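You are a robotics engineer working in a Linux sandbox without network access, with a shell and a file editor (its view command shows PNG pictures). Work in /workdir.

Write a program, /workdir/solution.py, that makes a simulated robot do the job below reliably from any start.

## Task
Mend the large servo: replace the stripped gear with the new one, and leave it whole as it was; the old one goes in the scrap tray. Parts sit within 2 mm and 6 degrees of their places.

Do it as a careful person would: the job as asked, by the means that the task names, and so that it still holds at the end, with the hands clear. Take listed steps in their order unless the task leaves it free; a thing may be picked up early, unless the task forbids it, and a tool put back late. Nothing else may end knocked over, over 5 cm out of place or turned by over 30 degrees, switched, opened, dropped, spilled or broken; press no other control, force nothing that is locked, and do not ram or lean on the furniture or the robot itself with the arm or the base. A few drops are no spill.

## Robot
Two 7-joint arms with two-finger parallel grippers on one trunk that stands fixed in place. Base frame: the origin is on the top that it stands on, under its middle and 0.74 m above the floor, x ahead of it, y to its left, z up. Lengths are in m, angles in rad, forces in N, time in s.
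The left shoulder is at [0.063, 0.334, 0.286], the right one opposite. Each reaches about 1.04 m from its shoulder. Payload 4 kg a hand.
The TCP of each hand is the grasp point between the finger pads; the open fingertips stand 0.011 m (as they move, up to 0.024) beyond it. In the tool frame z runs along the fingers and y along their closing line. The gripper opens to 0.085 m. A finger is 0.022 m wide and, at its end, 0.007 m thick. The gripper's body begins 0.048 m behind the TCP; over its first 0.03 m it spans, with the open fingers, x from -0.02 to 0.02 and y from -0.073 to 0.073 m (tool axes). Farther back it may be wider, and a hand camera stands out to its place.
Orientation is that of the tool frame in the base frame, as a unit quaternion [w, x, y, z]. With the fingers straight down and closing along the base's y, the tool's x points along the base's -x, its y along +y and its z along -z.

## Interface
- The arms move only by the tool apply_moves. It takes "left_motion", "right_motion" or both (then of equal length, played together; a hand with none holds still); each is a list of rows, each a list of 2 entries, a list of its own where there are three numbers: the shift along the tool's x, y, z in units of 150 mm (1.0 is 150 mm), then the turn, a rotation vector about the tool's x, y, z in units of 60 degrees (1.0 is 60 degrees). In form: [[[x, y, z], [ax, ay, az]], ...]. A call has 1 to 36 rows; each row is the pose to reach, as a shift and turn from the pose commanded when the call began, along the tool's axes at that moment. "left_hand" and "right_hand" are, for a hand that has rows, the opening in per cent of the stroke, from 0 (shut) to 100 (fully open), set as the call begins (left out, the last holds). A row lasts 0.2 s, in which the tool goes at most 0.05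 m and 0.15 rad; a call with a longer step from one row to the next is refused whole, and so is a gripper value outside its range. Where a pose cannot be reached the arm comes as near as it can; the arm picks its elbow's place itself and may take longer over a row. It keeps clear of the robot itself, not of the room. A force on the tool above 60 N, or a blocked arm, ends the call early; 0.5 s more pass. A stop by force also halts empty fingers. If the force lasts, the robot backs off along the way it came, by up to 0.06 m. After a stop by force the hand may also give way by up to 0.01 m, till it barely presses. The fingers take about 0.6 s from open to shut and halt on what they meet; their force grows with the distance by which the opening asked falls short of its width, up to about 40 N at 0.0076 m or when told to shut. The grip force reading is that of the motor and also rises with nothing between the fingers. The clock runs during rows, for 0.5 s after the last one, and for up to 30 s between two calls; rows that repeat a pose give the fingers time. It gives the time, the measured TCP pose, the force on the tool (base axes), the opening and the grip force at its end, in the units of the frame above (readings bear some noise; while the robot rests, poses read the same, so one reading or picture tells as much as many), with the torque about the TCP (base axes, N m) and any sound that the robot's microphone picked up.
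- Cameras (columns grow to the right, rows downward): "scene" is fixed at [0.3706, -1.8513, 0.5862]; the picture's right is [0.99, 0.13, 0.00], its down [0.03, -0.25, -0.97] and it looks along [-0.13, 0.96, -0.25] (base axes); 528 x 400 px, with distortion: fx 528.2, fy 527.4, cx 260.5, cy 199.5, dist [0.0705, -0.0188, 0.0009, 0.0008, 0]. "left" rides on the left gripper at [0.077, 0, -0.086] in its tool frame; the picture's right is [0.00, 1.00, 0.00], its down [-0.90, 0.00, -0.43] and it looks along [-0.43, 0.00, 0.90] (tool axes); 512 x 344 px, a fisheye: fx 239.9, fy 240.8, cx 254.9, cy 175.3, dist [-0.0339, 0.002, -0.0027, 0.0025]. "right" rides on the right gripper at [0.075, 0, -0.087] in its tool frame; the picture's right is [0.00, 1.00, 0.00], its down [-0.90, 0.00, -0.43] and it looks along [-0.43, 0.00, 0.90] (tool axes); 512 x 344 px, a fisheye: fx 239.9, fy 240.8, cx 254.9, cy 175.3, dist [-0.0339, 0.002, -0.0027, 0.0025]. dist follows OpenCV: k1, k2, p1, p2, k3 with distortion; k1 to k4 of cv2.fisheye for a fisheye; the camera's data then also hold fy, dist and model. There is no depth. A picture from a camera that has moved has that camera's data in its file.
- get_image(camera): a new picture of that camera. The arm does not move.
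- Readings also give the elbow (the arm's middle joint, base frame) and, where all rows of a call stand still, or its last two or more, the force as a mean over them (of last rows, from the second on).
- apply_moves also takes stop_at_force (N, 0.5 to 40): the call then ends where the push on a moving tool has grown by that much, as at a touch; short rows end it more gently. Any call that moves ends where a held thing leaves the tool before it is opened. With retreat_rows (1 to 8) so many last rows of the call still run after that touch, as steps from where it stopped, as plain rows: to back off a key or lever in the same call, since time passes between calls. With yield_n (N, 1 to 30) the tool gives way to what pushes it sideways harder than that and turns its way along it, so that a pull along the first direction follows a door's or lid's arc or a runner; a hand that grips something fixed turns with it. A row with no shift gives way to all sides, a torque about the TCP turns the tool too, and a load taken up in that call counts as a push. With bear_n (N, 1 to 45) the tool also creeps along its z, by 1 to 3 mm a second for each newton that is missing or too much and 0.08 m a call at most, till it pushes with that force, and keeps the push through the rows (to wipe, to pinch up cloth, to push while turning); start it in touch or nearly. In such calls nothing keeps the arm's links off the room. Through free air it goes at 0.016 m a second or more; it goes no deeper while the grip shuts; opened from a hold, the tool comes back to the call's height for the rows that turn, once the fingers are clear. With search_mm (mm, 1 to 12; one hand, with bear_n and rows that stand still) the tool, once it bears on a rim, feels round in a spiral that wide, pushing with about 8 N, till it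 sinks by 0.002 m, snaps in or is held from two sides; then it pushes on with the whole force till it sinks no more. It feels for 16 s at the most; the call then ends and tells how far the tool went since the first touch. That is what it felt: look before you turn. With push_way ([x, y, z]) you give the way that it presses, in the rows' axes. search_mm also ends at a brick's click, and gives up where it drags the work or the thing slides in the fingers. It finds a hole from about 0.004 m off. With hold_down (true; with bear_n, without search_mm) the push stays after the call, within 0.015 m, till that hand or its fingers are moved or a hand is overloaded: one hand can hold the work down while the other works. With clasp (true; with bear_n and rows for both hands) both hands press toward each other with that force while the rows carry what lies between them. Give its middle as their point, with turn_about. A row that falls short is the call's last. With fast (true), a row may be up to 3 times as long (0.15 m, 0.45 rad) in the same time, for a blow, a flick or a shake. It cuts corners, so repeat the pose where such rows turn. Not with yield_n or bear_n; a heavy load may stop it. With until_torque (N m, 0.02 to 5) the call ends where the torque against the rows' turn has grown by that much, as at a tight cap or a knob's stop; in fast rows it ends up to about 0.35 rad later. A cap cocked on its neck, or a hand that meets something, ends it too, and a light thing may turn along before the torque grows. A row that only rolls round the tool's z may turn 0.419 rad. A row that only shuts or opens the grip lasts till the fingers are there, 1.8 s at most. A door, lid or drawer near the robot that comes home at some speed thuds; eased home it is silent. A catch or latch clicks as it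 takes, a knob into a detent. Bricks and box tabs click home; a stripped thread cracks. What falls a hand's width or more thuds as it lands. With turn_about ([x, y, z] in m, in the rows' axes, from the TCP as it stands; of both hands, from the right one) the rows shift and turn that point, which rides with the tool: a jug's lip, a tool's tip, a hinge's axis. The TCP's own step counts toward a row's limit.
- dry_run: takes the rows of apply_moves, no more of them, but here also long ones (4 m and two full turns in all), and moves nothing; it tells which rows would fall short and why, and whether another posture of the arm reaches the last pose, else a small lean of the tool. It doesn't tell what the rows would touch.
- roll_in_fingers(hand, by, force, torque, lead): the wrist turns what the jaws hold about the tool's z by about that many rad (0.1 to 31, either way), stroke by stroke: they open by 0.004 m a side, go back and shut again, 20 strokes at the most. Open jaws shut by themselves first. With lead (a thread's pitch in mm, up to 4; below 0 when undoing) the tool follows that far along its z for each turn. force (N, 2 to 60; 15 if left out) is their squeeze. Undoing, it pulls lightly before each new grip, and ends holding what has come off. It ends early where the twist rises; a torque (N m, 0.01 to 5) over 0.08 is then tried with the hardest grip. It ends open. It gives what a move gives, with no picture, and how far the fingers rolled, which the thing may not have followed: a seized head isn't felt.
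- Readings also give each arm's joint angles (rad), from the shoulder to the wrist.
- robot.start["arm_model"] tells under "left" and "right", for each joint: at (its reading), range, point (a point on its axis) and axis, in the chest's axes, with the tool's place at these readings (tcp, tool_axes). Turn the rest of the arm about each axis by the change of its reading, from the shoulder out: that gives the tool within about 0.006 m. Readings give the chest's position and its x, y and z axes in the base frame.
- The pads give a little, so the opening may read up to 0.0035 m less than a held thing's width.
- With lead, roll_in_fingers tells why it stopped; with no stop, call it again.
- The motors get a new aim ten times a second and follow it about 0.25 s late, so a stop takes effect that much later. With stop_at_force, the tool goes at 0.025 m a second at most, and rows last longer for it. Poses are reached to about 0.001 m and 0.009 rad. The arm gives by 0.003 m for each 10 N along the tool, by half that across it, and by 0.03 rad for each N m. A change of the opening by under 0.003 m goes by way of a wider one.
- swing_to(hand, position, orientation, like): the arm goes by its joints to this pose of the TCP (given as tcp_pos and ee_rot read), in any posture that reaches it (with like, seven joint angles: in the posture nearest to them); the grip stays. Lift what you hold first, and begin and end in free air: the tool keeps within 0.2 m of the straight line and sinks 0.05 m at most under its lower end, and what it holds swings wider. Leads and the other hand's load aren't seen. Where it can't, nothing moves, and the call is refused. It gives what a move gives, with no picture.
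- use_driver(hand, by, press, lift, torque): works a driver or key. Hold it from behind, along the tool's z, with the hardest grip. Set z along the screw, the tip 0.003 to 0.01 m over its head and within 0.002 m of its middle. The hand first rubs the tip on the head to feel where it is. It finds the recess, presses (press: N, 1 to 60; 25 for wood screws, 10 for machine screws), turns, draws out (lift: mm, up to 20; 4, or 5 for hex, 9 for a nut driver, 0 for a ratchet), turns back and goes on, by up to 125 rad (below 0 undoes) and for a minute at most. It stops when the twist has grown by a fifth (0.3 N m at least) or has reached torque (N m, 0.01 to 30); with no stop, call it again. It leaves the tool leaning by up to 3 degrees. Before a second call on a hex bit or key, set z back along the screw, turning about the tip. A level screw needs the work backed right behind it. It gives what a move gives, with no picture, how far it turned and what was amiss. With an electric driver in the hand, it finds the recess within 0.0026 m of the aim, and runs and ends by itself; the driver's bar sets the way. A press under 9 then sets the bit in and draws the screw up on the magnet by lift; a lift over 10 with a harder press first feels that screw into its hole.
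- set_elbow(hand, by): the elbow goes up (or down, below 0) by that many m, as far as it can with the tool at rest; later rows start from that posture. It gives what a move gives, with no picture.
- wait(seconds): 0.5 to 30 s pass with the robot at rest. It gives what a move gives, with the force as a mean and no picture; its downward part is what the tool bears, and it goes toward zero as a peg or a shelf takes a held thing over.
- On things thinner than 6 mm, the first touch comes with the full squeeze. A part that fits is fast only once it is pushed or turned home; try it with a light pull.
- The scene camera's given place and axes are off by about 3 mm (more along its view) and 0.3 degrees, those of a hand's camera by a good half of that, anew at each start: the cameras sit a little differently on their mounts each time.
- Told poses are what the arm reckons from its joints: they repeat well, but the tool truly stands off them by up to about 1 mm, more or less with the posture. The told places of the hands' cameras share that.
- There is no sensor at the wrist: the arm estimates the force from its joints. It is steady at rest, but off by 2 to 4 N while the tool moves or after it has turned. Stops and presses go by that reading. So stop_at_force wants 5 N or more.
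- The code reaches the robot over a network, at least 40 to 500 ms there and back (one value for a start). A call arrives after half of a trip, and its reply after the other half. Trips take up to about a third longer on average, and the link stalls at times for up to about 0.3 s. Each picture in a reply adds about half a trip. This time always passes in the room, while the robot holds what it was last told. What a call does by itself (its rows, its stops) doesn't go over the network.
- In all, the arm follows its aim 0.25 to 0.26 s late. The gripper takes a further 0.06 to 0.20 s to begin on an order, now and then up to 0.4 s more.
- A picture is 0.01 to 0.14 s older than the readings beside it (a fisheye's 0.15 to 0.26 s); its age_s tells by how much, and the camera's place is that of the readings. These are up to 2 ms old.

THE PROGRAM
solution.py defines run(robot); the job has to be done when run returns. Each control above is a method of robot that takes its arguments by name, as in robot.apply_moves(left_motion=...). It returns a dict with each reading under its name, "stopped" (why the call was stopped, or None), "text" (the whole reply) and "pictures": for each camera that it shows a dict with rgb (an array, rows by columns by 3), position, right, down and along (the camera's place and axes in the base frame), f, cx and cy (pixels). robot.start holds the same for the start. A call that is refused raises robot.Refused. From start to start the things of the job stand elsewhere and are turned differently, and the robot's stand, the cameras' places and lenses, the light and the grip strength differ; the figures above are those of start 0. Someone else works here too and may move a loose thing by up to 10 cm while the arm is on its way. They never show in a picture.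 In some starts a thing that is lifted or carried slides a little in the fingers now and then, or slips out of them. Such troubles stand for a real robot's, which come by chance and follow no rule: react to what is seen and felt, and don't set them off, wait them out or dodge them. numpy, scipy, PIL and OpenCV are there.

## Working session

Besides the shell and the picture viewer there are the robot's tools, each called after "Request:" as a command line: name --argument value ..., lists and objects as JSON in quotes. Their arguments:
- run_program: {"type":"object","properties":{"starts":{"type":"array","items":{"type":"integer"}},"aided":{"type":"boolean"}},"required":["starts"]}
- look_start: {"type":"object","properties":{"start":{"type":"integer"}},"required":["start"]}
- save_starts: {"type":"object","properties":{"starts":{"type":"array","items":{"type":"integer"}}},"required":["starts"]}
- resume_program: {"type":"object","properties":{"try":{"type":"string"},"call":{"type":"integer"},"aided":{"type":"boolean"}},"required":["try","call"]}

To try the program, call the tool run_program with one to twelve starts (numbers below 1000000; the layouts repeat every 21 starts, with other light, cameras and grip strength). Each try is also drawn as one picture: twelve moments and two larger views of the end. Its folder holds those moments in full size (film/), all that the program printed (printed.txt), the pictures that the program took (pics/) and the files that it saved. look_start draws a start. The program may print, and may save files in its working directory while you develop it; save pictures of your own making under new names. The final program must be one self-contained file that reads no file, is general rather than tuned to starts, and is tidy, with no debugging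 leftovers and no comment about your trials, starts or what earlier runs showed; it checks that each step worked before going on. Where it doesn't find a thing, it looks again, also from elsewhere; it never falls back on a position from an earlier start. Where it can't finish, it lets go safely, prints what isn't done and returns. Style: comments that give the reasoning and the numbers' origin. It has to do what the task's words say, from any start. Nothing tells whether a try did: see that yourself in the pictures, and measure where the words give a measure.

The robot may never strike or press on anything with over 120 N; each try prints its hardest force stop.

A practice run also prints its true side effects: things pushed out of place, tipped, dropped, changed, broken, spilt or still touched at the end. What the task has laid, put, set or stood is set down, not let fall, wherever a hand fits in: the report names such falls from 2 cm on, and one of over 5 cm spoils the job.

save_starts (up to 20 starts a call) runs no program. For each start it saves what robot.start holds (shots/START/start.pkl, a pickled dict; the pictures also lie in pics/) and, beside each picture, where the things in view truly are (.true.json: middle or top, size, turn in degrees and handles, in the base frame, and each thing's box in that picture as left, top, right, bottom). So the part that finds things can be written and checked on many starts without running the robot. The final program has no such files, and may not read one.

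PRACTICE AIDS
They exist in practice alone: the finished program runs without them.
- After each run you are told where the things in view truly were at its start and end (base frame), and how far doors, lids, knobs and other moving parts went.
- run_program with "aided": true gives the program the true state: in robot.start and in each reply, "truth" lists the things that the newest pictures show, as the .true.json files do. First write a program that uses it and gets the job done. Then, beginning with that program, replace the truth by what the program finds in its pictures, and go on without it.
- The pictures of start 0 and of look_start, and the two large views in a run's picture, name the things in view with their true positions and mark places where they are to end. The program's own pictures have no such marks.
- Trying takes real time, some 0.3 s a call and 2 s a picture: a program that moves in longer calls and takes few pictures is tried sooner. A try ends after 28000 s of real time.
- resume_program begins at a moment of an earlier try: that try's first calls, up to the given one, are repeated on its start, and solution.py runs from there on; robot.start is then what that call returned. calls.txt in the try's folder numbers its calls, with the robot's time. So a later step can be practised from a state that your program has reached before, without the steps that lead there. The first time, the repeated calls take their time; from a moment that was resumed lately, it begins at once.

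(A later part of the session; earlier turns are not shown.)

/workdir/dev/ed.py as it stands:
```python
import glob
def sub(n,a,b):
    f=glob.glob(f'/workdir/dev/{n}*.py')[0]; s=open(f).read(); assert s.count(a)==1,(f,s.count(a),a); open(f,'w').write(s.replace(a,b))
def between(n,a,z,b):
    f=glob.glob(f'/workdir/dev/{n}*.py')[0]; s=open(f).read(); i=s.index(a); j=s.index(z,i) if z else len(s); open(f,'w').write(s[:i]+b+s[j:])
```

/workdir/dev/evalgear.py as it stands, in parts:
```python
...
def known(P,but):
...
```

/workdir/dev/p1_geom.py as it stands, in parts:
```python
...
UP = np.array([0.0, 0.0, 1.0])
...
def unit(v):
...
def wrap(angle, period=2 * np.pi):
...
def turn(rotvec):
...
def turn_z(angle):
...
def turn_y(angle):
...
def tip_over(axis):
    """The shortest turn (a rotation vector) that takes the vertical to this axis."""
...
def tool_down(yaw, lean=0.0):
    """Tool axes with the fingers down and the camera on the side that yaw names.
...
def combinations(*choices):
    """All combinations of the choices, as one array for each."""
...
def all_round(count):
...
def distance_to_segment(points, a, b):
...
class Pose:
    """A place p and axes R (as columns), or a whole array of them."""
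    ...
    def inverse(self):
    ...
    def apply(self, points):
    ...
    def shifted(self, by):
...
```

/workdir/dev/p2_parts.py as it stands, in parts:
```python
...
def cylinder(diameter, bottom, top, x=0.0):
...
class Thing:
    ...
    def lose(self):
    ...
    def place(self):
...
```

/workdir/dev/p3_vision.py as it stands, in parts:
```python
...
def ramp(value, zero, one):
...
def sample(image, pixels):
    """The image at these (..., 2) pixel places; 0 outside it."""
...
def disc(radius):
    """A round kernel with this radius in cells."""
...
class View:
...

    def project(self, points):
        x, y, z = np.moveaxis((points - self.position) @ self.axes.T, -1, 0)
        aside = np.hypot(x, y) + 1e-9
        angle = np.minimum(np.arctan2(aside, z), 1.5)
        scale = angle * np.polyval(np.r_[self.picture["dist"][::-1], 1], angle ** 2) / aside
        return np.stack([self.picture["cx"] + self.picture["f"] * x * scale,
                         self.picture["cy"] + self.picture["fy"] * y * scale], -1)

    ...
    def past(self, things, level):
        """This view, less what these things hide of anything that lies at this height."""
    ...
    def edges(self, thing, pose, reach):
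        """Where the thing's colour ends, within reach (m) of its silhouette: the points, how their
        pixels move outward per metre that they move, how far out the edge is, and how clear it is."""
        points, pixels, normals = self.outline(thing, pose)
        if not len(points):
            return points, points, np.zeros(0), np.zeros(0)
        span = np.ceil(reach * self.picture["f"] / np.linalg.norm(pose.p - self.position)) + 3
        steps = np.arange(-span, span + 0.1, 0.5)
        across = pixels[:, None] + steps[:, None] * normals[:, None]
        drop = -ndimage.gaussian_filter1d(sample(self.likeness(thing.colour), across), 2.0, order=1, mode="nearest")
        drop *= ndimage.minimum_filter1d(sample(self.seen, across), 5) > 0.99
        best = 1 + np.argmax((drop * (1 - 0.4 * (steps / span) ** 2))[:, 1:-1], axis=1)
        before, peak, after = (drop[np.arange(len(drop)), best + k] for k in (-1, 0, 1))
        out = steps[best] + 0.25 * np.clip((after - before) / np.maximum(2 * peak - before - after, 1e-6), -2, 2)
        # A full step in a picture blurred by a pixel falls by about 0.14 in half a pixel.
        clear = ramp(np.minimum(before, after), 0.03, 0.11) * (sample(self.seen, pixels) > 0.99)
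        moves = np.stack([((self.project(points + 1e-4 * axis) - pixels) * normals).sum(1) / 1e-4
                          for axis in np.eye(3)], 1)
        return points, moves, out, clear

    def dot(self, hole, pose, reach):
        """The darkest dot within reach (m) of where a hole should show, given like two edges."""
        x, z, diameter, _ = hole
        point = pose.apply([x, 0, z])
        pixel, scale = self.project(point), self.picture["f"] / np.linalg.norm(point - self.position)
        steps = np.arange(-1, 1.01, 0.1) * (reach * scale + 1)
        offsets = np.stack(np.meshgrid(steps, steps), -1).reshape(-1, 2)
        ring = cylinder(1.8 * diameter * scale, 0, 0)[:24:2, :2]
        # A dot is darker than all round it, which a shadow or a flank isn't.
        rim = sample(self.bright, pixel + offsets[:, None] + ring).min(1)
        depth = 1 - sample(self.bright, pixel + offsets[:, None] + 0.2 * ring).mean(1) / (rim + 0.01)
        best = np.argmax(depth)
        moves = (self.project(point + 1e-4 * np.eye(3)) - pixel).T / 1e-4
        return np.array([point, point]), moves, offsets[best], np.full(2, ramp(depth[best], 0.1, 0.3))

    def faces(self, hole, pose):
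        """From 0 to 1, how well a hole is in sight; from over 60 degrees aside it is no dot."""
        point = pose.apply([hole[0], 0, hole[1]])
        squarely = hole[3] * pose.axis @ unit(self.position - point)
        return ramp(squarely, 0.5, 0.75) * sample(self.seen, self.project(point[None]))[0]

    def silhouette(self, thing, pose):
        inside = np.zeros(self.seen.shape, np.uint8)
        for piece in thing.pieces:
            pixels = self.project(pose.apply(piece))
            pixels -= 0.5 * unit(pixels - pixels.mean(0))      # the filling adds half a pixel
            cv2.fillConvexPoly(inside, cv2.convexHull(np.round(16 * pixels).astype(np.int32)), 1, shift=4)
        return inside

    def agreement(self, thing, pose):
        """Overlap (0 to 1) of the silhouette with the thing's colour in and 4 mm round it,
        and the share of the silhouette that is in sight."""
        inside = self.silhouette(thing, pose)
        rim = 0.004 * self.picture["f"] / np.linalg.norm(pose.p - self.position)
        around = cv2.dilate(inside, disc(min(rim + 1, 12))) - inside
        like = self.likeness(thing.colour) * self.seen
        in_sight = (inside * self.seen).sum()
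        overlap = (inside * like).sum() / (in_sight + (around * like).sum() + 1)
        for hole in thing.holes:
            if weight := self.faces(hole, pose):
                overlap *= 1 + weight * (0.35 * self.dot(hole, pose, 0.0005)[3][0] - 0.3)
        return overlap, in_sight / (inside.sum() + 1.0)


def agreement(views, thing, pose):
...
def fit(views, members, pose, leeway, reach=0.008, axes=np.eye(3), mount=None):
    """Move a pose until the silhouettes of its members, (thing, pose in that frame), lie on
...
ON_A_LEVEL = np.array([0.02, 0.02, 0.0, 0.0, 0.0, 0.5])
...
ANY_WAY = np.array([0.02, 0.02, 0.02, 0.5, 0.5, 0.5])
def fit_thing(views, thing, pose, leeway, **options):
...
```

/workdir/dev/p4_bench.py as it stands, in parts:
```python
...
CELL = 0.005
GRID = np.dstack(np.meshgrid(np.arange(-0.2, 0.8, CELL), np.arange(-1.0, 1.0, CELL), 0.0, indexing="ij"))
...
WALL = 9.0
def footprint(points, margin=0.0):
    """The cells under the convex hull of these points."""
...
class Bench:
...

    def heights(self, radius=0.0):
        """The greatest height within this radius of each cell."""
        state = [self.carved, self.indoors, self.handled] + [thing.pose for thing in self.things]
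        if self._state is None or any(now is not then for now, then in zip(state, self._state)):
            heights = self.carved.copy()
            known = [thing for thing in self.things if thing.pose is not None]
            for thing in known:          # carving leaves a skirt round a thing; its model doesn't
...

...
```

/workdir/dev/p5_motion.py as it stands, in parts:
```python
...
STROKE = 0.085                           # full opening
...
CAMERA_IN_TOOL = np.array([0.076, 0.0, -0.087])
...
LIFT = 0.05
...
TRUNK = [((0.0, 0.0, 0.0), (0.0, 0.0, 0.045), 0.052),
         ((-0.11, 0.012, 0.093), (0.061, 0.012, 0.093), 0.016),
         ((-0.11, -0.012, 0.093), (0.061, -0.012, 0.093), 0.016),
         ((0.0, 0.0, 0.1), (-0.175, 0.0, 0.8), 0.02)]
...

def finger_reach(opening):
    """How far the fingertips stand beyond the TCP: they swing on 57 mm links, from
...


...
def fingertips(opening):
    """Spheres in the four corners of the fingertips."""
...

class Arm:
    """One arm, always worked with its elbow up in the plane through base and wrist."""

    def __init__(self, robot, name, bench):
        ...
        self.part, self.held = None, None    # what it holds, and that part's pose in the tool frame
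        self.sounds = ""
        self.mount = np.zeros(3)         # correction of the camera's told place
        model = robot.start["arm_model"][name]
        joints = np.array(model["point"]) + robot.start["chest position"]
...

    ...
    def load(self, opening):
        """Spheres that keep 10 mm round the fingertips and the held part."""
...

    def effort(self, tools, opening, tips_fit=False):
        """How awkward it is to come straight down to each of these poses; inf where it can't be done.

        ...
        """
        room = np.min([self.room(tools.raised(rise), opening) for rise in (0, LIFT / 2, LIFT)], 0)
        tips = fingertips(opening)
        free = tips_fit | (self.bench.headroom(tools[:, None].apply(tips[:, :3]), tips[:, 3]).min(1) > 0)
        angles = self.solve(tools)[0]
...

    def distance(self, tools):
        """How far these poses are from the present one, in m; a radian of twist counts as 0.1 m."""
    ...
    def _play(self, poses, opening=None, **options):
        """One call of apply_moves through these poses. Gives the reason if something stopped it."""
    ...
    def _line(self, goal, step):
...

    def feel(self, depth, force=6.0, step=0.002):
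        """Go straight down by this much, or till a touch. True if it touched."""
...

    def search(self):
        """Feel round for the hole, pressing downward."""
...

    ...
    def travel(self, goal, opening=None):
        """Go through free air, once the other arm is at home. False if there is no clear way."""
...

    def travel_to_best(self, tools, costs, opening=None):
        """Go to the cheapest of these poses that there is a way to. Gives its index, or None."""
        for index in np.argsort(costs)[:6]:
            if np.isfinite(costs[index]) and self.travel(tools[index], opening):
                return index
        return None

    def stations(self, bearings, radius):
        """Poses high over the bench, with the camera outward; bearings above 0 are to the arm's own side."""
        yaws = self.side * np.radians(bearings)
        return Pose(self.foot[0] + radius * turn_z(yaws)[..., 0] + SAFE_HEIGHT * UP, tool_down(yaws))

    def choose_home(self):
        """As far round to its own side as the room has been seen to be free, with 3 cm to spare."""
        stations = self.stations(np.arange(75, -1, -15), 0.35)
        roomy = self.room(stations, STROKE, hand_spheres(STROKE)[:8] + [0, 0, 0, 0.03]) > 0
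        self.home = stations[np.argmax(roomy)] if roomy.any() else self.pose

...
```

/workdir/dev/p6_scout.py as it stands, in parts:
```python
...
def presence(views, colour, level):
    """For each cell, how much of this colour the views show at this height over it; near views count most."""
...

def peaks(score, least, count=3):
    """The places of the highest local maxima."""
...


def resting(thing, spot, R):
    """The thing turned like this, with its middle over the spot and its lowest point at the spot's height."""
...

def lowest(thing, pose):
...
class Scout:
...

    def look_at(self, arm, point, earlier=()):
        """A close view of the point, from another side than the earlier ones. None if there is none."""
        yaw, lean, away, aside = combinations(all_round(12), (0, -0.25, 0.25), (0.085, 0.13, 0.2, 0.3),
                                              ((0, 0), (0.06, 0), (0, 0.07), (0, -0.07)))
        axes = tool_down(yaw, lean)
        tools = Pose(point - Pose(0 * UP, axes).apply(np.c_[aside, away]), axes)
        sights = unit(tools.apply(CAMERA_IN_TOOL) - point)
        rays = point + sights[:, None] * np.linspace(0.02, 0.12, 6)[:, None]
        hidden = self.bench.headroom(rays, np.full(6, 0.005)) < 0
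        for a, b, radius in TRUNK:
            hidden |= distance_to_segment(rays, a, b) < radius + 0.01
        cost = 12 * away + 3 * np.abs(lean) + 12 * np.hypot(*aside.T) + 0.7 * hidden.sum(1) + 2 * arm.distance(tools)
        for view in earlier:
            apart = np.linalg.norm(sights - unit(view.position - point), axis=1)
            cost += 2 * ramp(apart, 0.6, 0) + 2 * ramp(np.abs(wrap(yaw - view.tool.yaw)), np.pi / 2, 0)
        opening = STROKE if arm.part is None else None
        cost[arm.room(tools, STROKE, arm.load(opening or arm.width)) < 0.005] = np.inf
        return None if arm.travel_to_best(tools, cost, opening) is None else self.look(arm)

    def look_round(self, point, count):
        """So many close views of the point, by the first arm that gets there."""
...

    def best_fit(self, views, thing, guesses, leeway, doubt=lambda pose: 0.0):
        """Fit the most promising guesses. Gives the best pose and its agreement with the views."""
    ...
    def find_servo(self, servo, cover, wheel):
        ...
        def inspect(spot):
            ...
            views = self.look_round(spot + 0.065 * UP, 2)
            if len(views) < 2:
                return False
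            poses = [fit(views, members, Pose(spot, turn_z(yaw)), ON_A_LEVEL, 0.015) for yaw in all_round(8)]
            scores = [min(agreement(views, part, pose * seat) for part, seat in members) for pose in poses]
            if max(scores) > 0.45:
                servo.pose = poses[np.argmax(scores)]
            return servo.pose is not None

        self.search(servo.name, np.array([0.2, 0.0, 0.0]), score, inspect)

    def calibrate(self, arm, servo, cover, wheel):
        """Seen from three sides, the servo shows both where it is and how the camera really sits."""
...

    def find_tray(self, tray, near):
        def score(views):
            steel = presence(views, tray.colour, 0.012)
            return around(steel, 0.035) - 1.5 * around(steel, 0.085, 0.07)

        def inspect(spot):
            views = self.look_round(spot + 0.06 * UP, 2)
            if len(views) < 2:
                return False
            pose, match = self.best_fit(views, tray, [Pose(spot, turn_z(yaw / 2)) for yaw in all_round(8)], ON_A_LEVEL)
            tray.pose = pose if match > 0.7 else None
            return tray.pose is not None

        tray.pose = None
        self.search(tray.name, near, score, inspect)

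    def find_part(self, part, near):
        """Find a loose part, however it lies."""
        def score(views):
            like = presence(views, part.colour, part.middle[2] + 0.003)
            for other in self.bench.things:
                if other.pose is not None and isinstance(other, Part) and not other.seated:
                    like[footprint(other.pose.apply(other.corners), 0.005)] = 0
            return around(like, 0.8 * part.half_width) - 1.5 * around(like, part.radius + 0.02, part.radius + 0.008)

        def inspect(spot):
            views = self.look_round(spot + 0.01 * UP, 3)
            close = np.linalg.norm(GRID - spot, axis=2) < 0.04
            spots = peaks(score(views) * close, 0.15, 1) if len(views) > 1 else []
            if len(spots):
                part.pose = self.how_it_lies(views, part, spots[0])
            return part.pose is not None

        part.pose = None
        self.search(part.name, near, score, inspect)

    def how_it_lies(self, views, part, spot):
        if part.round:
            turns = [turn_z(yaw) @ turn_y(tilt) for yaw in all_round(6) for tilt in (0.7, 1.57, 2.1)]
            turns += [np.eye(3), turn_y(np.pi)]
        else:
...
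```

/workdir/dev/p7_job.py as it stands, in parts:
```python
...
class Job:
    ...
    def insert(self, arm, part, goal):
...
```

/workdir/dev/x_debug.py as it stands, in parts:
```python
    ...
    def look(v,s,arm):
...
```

```bash
cd /workdir && python3 - <<'E'
import sys; sys.path.insert(0,'dev')
from ed import *
between('p3','    def dot(self','    def silhouette','''    def dot(self, hole, pose, reach):
        """The darkest dot within reach (m) of where a hole should show, given like two edges."""
        x, z, diameter, _ = hole
        point = pose.apply([x, 0, z])
        pixel = self.project(point)
        steps = np.arange(-1, 1.01, 0.1) * (reach * self.scale(point) + 1)
        offsets = np.stack(np.meshgrid(steps, steps), -1).reshape(-1, 2)
        ring = self.project(pose.apply(cylinder(1.6 * diameter, z, z, x)[:24:2])) - pixel
        # A bore is a quarter to two thirds darker than all round it, which a shadow or a flank isn't.
        rim = sample(self.bright, pixel + offsets[:, None] + ring).min(1)
        depth = 1 - sample(self.bright, pixel + offsets[:, None] + 0.2 * ring).mean(1) / (rim + 0.01)
        best = np.argmax(depth)
        moves = (self.project(point + 1e-4 * np.eye(3)) - pixel).T / 1e-4
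        return np.array([point, point]), moves, offsets[best], np.full(2, ramp(depth[best], 0.05, 0.22))

    def faces(self, hole, pose):
        """From 0 to 1, how well a hole shows; from over 60 degrees aside, or under 3 pixels wide, it doesn't."""
        x, z, diameter, way = hole
        point = pose.apply([x, 0, z])
        return (ramp(way * pose.axis @ unit(self.position - point), 0.5, 0.75)
                * ramp(diameter * self.scale(point), 3, 4.5) * sample(self.seen, self.project(point[None]))[0])

''')
sub('p3','''    def project(self, points):''','''    def scale(self, point):
        """Pixels to a metre there."""
        return self.picture["f"] / np.linalg.norm(point - self.position)

    def project(self, points):''')
sub('p3','np.ceil(reach * self.picture["f"] / np.linalg.norm(pose.p - self.position)) + 3','np.ceil(reach * self.scale(pose.p)) + 3')
sub('p3','''        rim = 0.004 * self.picture["f"] / np.linalg.norm(pose.p - self.position)
        around = cv2.dilate(inside, disc(min(rim + 1, 12))) - inside
''','''        rim = cv2.dilate(inside, disc(min(0.004 * self.scale(pose.p) + 1, 12))) - inside
''')
sub('p3','(around * like).sum()','(rim * like).sum()')

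between('p4','    def heights(self',None,'''    def known(self, but=None):
        return [thing for thing in self.things if thing.pose is not None and thing is not but]

    def heights(self, radius=0.0):
        """The greatest height of anything unknown within this radius of each cell."""
        state = [self.carved, self.indoors] + [thing.pose for thing in self.things]
        if self._state is None or any(now is not then for now, then in zip(state, self._state)):
            heights = self.carved.copy()
            # Carving leaves a skirt round a thing, so what has a model is taken out of the map.
            for thing in self.known():
                heights[footprint(thing.pose.apply(thing.corners), 0.025)] = 0
            for pillar in self.pillars:
                heights[footprint(pillar + cylinder(0.16, 0, 0))] = 0
            self._state, self._heights = state, {0: np.where(self.indoors, heights, np.float32(WALL))}
        cells = int(np.ceil(radius / CELL))
        if cells not in self._heights:
            self._heights[cells] = cv2.dilate(self._heights[0], disc(cells))
        return self._heights[cells]

    def headroom(self, centres, radii):
        """How far spheres (..., k, 3) with these k radii are clear of the bench and of all that is on it."""
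        cells = np.round((centres[..., :2] - GRID[0, 0, :2]) / CELL).astype(int)
        cells = np.clip(cells, 0, np.array(GRID.shape[:2]) - 1)
        under = [self.heights(radius)[cells[..., k, 0], cells[..., k, 1]] for k, radius in enumerate(radii)]
        gaps = centres[..., 2] - np.stack(under, -1)
        for thing in self.known(but=self.handled):
            near = np.linalg.norm(centres - thing.place, axis=-1) < thing.radius + radii + 0.04
            local = thing.pose.inverse().apply(centres[near])
            for piece in thing.pieces:       # each by the box round it; its place is good to 2 mm
                outside = local - np.clip(local, piece.min(0), piece.max(0))
                gaps[near] = np.minimum(gaps[near], np.linalg.norm(outside, axis=1) - 0.002)
        return gaps - radii
''')

# ---- arm
sub('p5','''        self.sounds = ""
        self.mount''','''        self.sounds = ""
        self.choice, self.shunned = None, []     # the pose last chosen, and those that led to trouble
        self.mount''')
between('p5','    def effort(self','        tips = fingertips(opening)\n        free','''    def effort(self, tools, opening, way=UP, tips_fit=False):
        """How awkward it is to come to each of these poses from LIFT along the way; inf where it can't be done.

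        tips_fit: the fingertips' room is known otherwise (the models are too coarse within the servo or the tray).
        """
        room = np.min([self.room(tools.shifted(back * way), opening) for back in (0, LIFT / 2, LIFT)], 0)
''')
between('p5','    def feel(self','    def search(self','''    def feel(self, depth, force=6.0, step=0.002, way=UP):
        """Go this far down the way, or till a touch. True if it touched."""
        return bool(self._play(self._line(self.pose.shifted(-depth * way), step), stop_at_force=force))

''')
between('p5','    def travel_to_best','    def stations','''    def travel_to_best(self, tools, costs, opening=None):
        """Go to the cheapest of these poses that there is a way to. Gives its index, or None."""
        costs = costs + 2 * self.distance(tools)
        for pose in self.shunned:
            costs += 4 * likeness_of_poses(tools, pose)
        for _ in range(8):
            index = np.argmin(costs)
            if not np.isfinite(costs[index]):
                break
            self.choice = tools[index]
            if self.travel(tools[index], opening):
                return index
            costs += likeness_of_poses(tools, tools[index])
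            costs[index] = np.inf
        return None

''')
sub('p5','''class Arm:''','''def likeness_of_poses(tools, pose):
    """1 for the same pose, falling to 0 at 5 cm or about 45 degrees from it."""
    return (ramp(np.linalg.norm(tools.p - pose.p, axis=1), 0.05, 0)
            * ramp(np.linalg.norm(tools.R - pose.R, axis=(1, 2)), 1.1, 0))


class Arm:''')
E
python3 - <<'E'
import sys; sys.path.insert(0,'/workdir/dev')
from ed import *
between('p6','    def look_at(self','    def look_round','''    def look_at(self, arm, point, earlier=()):
        """A close view of the point, from another side than the earlier ones. None if there is none."""
        yaw, lean, away, aside = combinations(all_round(12), (0, -0.25, 0.25, 0.6), (0.085, 0.13, 0.2, 0.3),
                                              ((0, 0), (0.06, 0), (0, 0.07), (0, -0.07)))
        axes = tool_down(yaw, lean)
        tools = Pose(point - Pose(0 * UP, axes).apply(np.c_[aside, away]), axes)
        sights = unit(tools.apply(CAMERA_IN_TOOL) - point)
        rays = point + sights[:, None] * np.linspace(0.03, 0.15, 7)[:, None]
        hidden = self.bench.headroom(rays, np.full(7, 0.008)) < 0
        for a, b, radius in TRUNK + [arm.foot, arm.other.foot]:
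            hidden |= distance_to_segment(rays, a, b) < radius + 0.01
        cost = 12 * away + 3 * np.abs(lean) + 12 * np.hypot(*aside.T) + 2 * hidden.any(1) + 0.5 * hidden.sum(1)
        for view in earlier:
            apart = np.linalg.norm(sights - unit(view.position - point), axis=1)
            cost += 2 * ramp(apart, 0.6, 0) + 2 * ramp(np.abs(wrap(yaw - view.tool.yaw)), np.pi / 2, 0)
        opening = STROKE if arm.part is None else None
        cost[arm.room(tools, STROKE, arm.load(opening or arm.width)) < 0.005] = np.inf
        return None if arm.travel_to_best(tools, cost, opening) is None else self.look(arm)

''')
between('p6','    def search(self','    def best_fit','''    def search(self, thing, near, score, inspect):
        """Inspect the places that score best, and look from ever farther off till one passes."""
        lookouts = GRID[::30, ::30][self.bench.indoors[::30, ::30]]
        lookouts = [near * [1, 1, 0], *lookouts[np.argsort(np.linalg.norm(lookouts - near, axis=1))[:12]]]
        views, tried = self.views, []
        while len(tried) < 12:
            # The pictures of parts on the leaflet lie on something tall.
            likely = (ramp(around(self.bench.heights() < 0.13, 0.1), 0.3, 0.7)
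                      * ramp(np.linalg.norm(GRID - near, axis=2), 1.5, 0.1))
            for spot in tried:
                likely[np.linalg.norm(GRID - spot, axis=2) < 0.03] *= 0.5
            # A faint spot is worth a close look only once the wide looks have shown nothing better.
            spot = peak(score(views) * likely, 0.2 + 0.015 * len(lookouts)) if views else None
            if spot is not None:
                tried.append(spot)
                thing.pose = inspect(spot)
                if thing.pose is not None:
                    return
            elif lookouts:
                self.look_round(lookouts.pop(0) + 0.07 * UP, 1)
                views = self.views[-3:]
            else:
                break
        raise Missing(f"the {thing.name} is nowhere to be seen")

''')
sub('p5','''def finger_reach(''','''class Missing(Trouble):
    """A thing wasn't found, though it was looked for from many places."""


def finger_reach(''')
between('p6','def peaks(','def resting','''def peak(score, least):
    """The place that scores highest, or None if even that is under the least."""
    return GRID.reshape(-1, 3)[np.argmax(score)] if score.max() > least else None


''')
between('p6','''            if len(views) < 2:
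                return False
            poses = [fit(views, members''','    def calibrate','''            if len(views) < 2:
                return None
            poses = [fit(views, members, Pose(spot, turn_z(yaw)), ON_A_LEVEL, 0.015) for yaw in all_round(8)]
            scores = [min(agreement(views, part, pose * seat) for part, seat in members) for pose in poses]
            return poses[np.argmax(scores)] if max(scores) > 0.45 else None

        self.search(servo, np.array([0.2, 0.0, 0.0]), score, inspect)

''')
between('p6','    def find_tray',None,'''    def find_tray(self, tray, near):
        def score(views):
            steel = presence(views, tray.colour, 0.012)
            return around(steel, 0.035) - 1.5 * around(steel, 0.085, 0.07)

        def inspect(spot):
            views = [view.past(self.bench.known(), 0.012) for view in self.look_round(spot + 0.06 * UP, 2)]
            if len(views) < 2:
                return None
            pose, match = self.best_fit(views, tray, [Pose(spot, turn_z(yaw / 2)) for yaw in all_round(8)], ON_A_LEVEL)
            return pose if match > 0.7 else None

        self.search(tray, near, score, inspect)

    def part_score(self, views, part, floor=0.0):
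        """For each cell, how much it looks like a patch of the part's colour and size."""
        level = floor + part.middle[2] + 0.003
        like = presence([view.past(self.hiding(part), level) for view in views], part.colour, level)
        return around(like, 0.8 * part.half_width) - 1.5 * around(like, part.radius + 0.02, part.radius + 0.008)

    def hiding(self, thing):
        """The known things that may hide this one. The tray hides only what can't be told from its steel."""
        plain = thing.colour in ("white", "grey")
        return [other for other in self.bench.known(but=thing) if plain or other.colour != "neutral"]

    def find_part(self, part, near):
        self.search(part, near, lambda views: self.part_score(views, part), lambda spot: self.inspect(part, spot))

    def inspect(self, part, spot):
        """How the part lies within 4 cm of this spot, by three close views; None if it isn't there."""
        floor = spot[2]
        views = self.look_round(spot + 0.01 * UP, 3)
        if len(views) < 2:
            return None
        spot = peak(self.part_score(views, part, floor) * (np.linalg.norm((GRID - spot)[..., :2], axis=2) < 0.04), 0.15)
        if spot is None:
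            return None
        views = [view.past(self.hiding(part), floor + part.middle[2]) for view in views]
        if part.round:
            turns = [turn_z(yaw) @ turn_y(tilt) for yaw in all_round(6) for tilt in (0.7, 1.57, 2.1)]
            turns += [np.eye(3), turn_y(np.pi)]
        else:
            turns = [turn_z(yaw / 4) @ R for yaw in all_round(3) for R in Rotation.create_group("O").as_matrix()]
        rim = np.abs(np.linalg.norm(GRID - spot, axis=2) - part.radius - 0.01) < CELL
        alone = ramp(np.any(self.bare[-len(views):], 0)[rim].mean(), 0.6, 0.85)

        def doubt(pose):
            """From above, upright and upside down look much alike; but nothing sinks into what
            bears it, and with bare bench all round it, it has nothing else to lie on."""
            height = lowest(part, pose) - floor
            return 0.005 * pose.tilt + 0.2 * ramp(height, -0.002, -0.008) + 0.2 * alone * ramp(height, 0.003, 0.009)

        pose, match = self.best_fit(views, part, [resting(part, spot + floor * UP, R) for R in turns], ANY_WAY, doubt)
        if match < 0.65:
            return None
        if part.round:       # its turn doesn't show, and is taken to be what it was
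            pose.R = turn(tip_over(pose.axis)) @ turn_z(part.last_pose.yaw if part.last_pose else 0.0)
        # A free fit is good to about 7 degrees and 3 mm, so within 0.2 rad and 5 mm it stands on the bench.
        if pose.tilt < 0.2 and pose.p[2] < 0.005:
            pose = fit_thing(views, part, resting(part, pose.p * [1, 1, 0], turn_z(pose.yaw)), ON_A_LEVEL)
        return pose

    def confirm(self, arm, thing):
        """Look whether the thing still lies where it is believed to, and refine that."""
        view = self.look(arm)
        clear = view.past(self.hiding(thing), thing.place[2])
        if clear.agreement(thing, thing.pose)[1] < 0.5:
            return True          # it is hidden from here; the fingers will tell
        pose = fit_thing([clear], thing, thing.pose, ON_A_LEVEL, reach=0.006)
        if agreement([clear], thing, pose) > 0.68:
            thing.pose = pose
            return True
        thing.lose()
        self.views = [view]      # the older ones show it where it no longer is
        return False
''')
E
```

```text
(no output)
```

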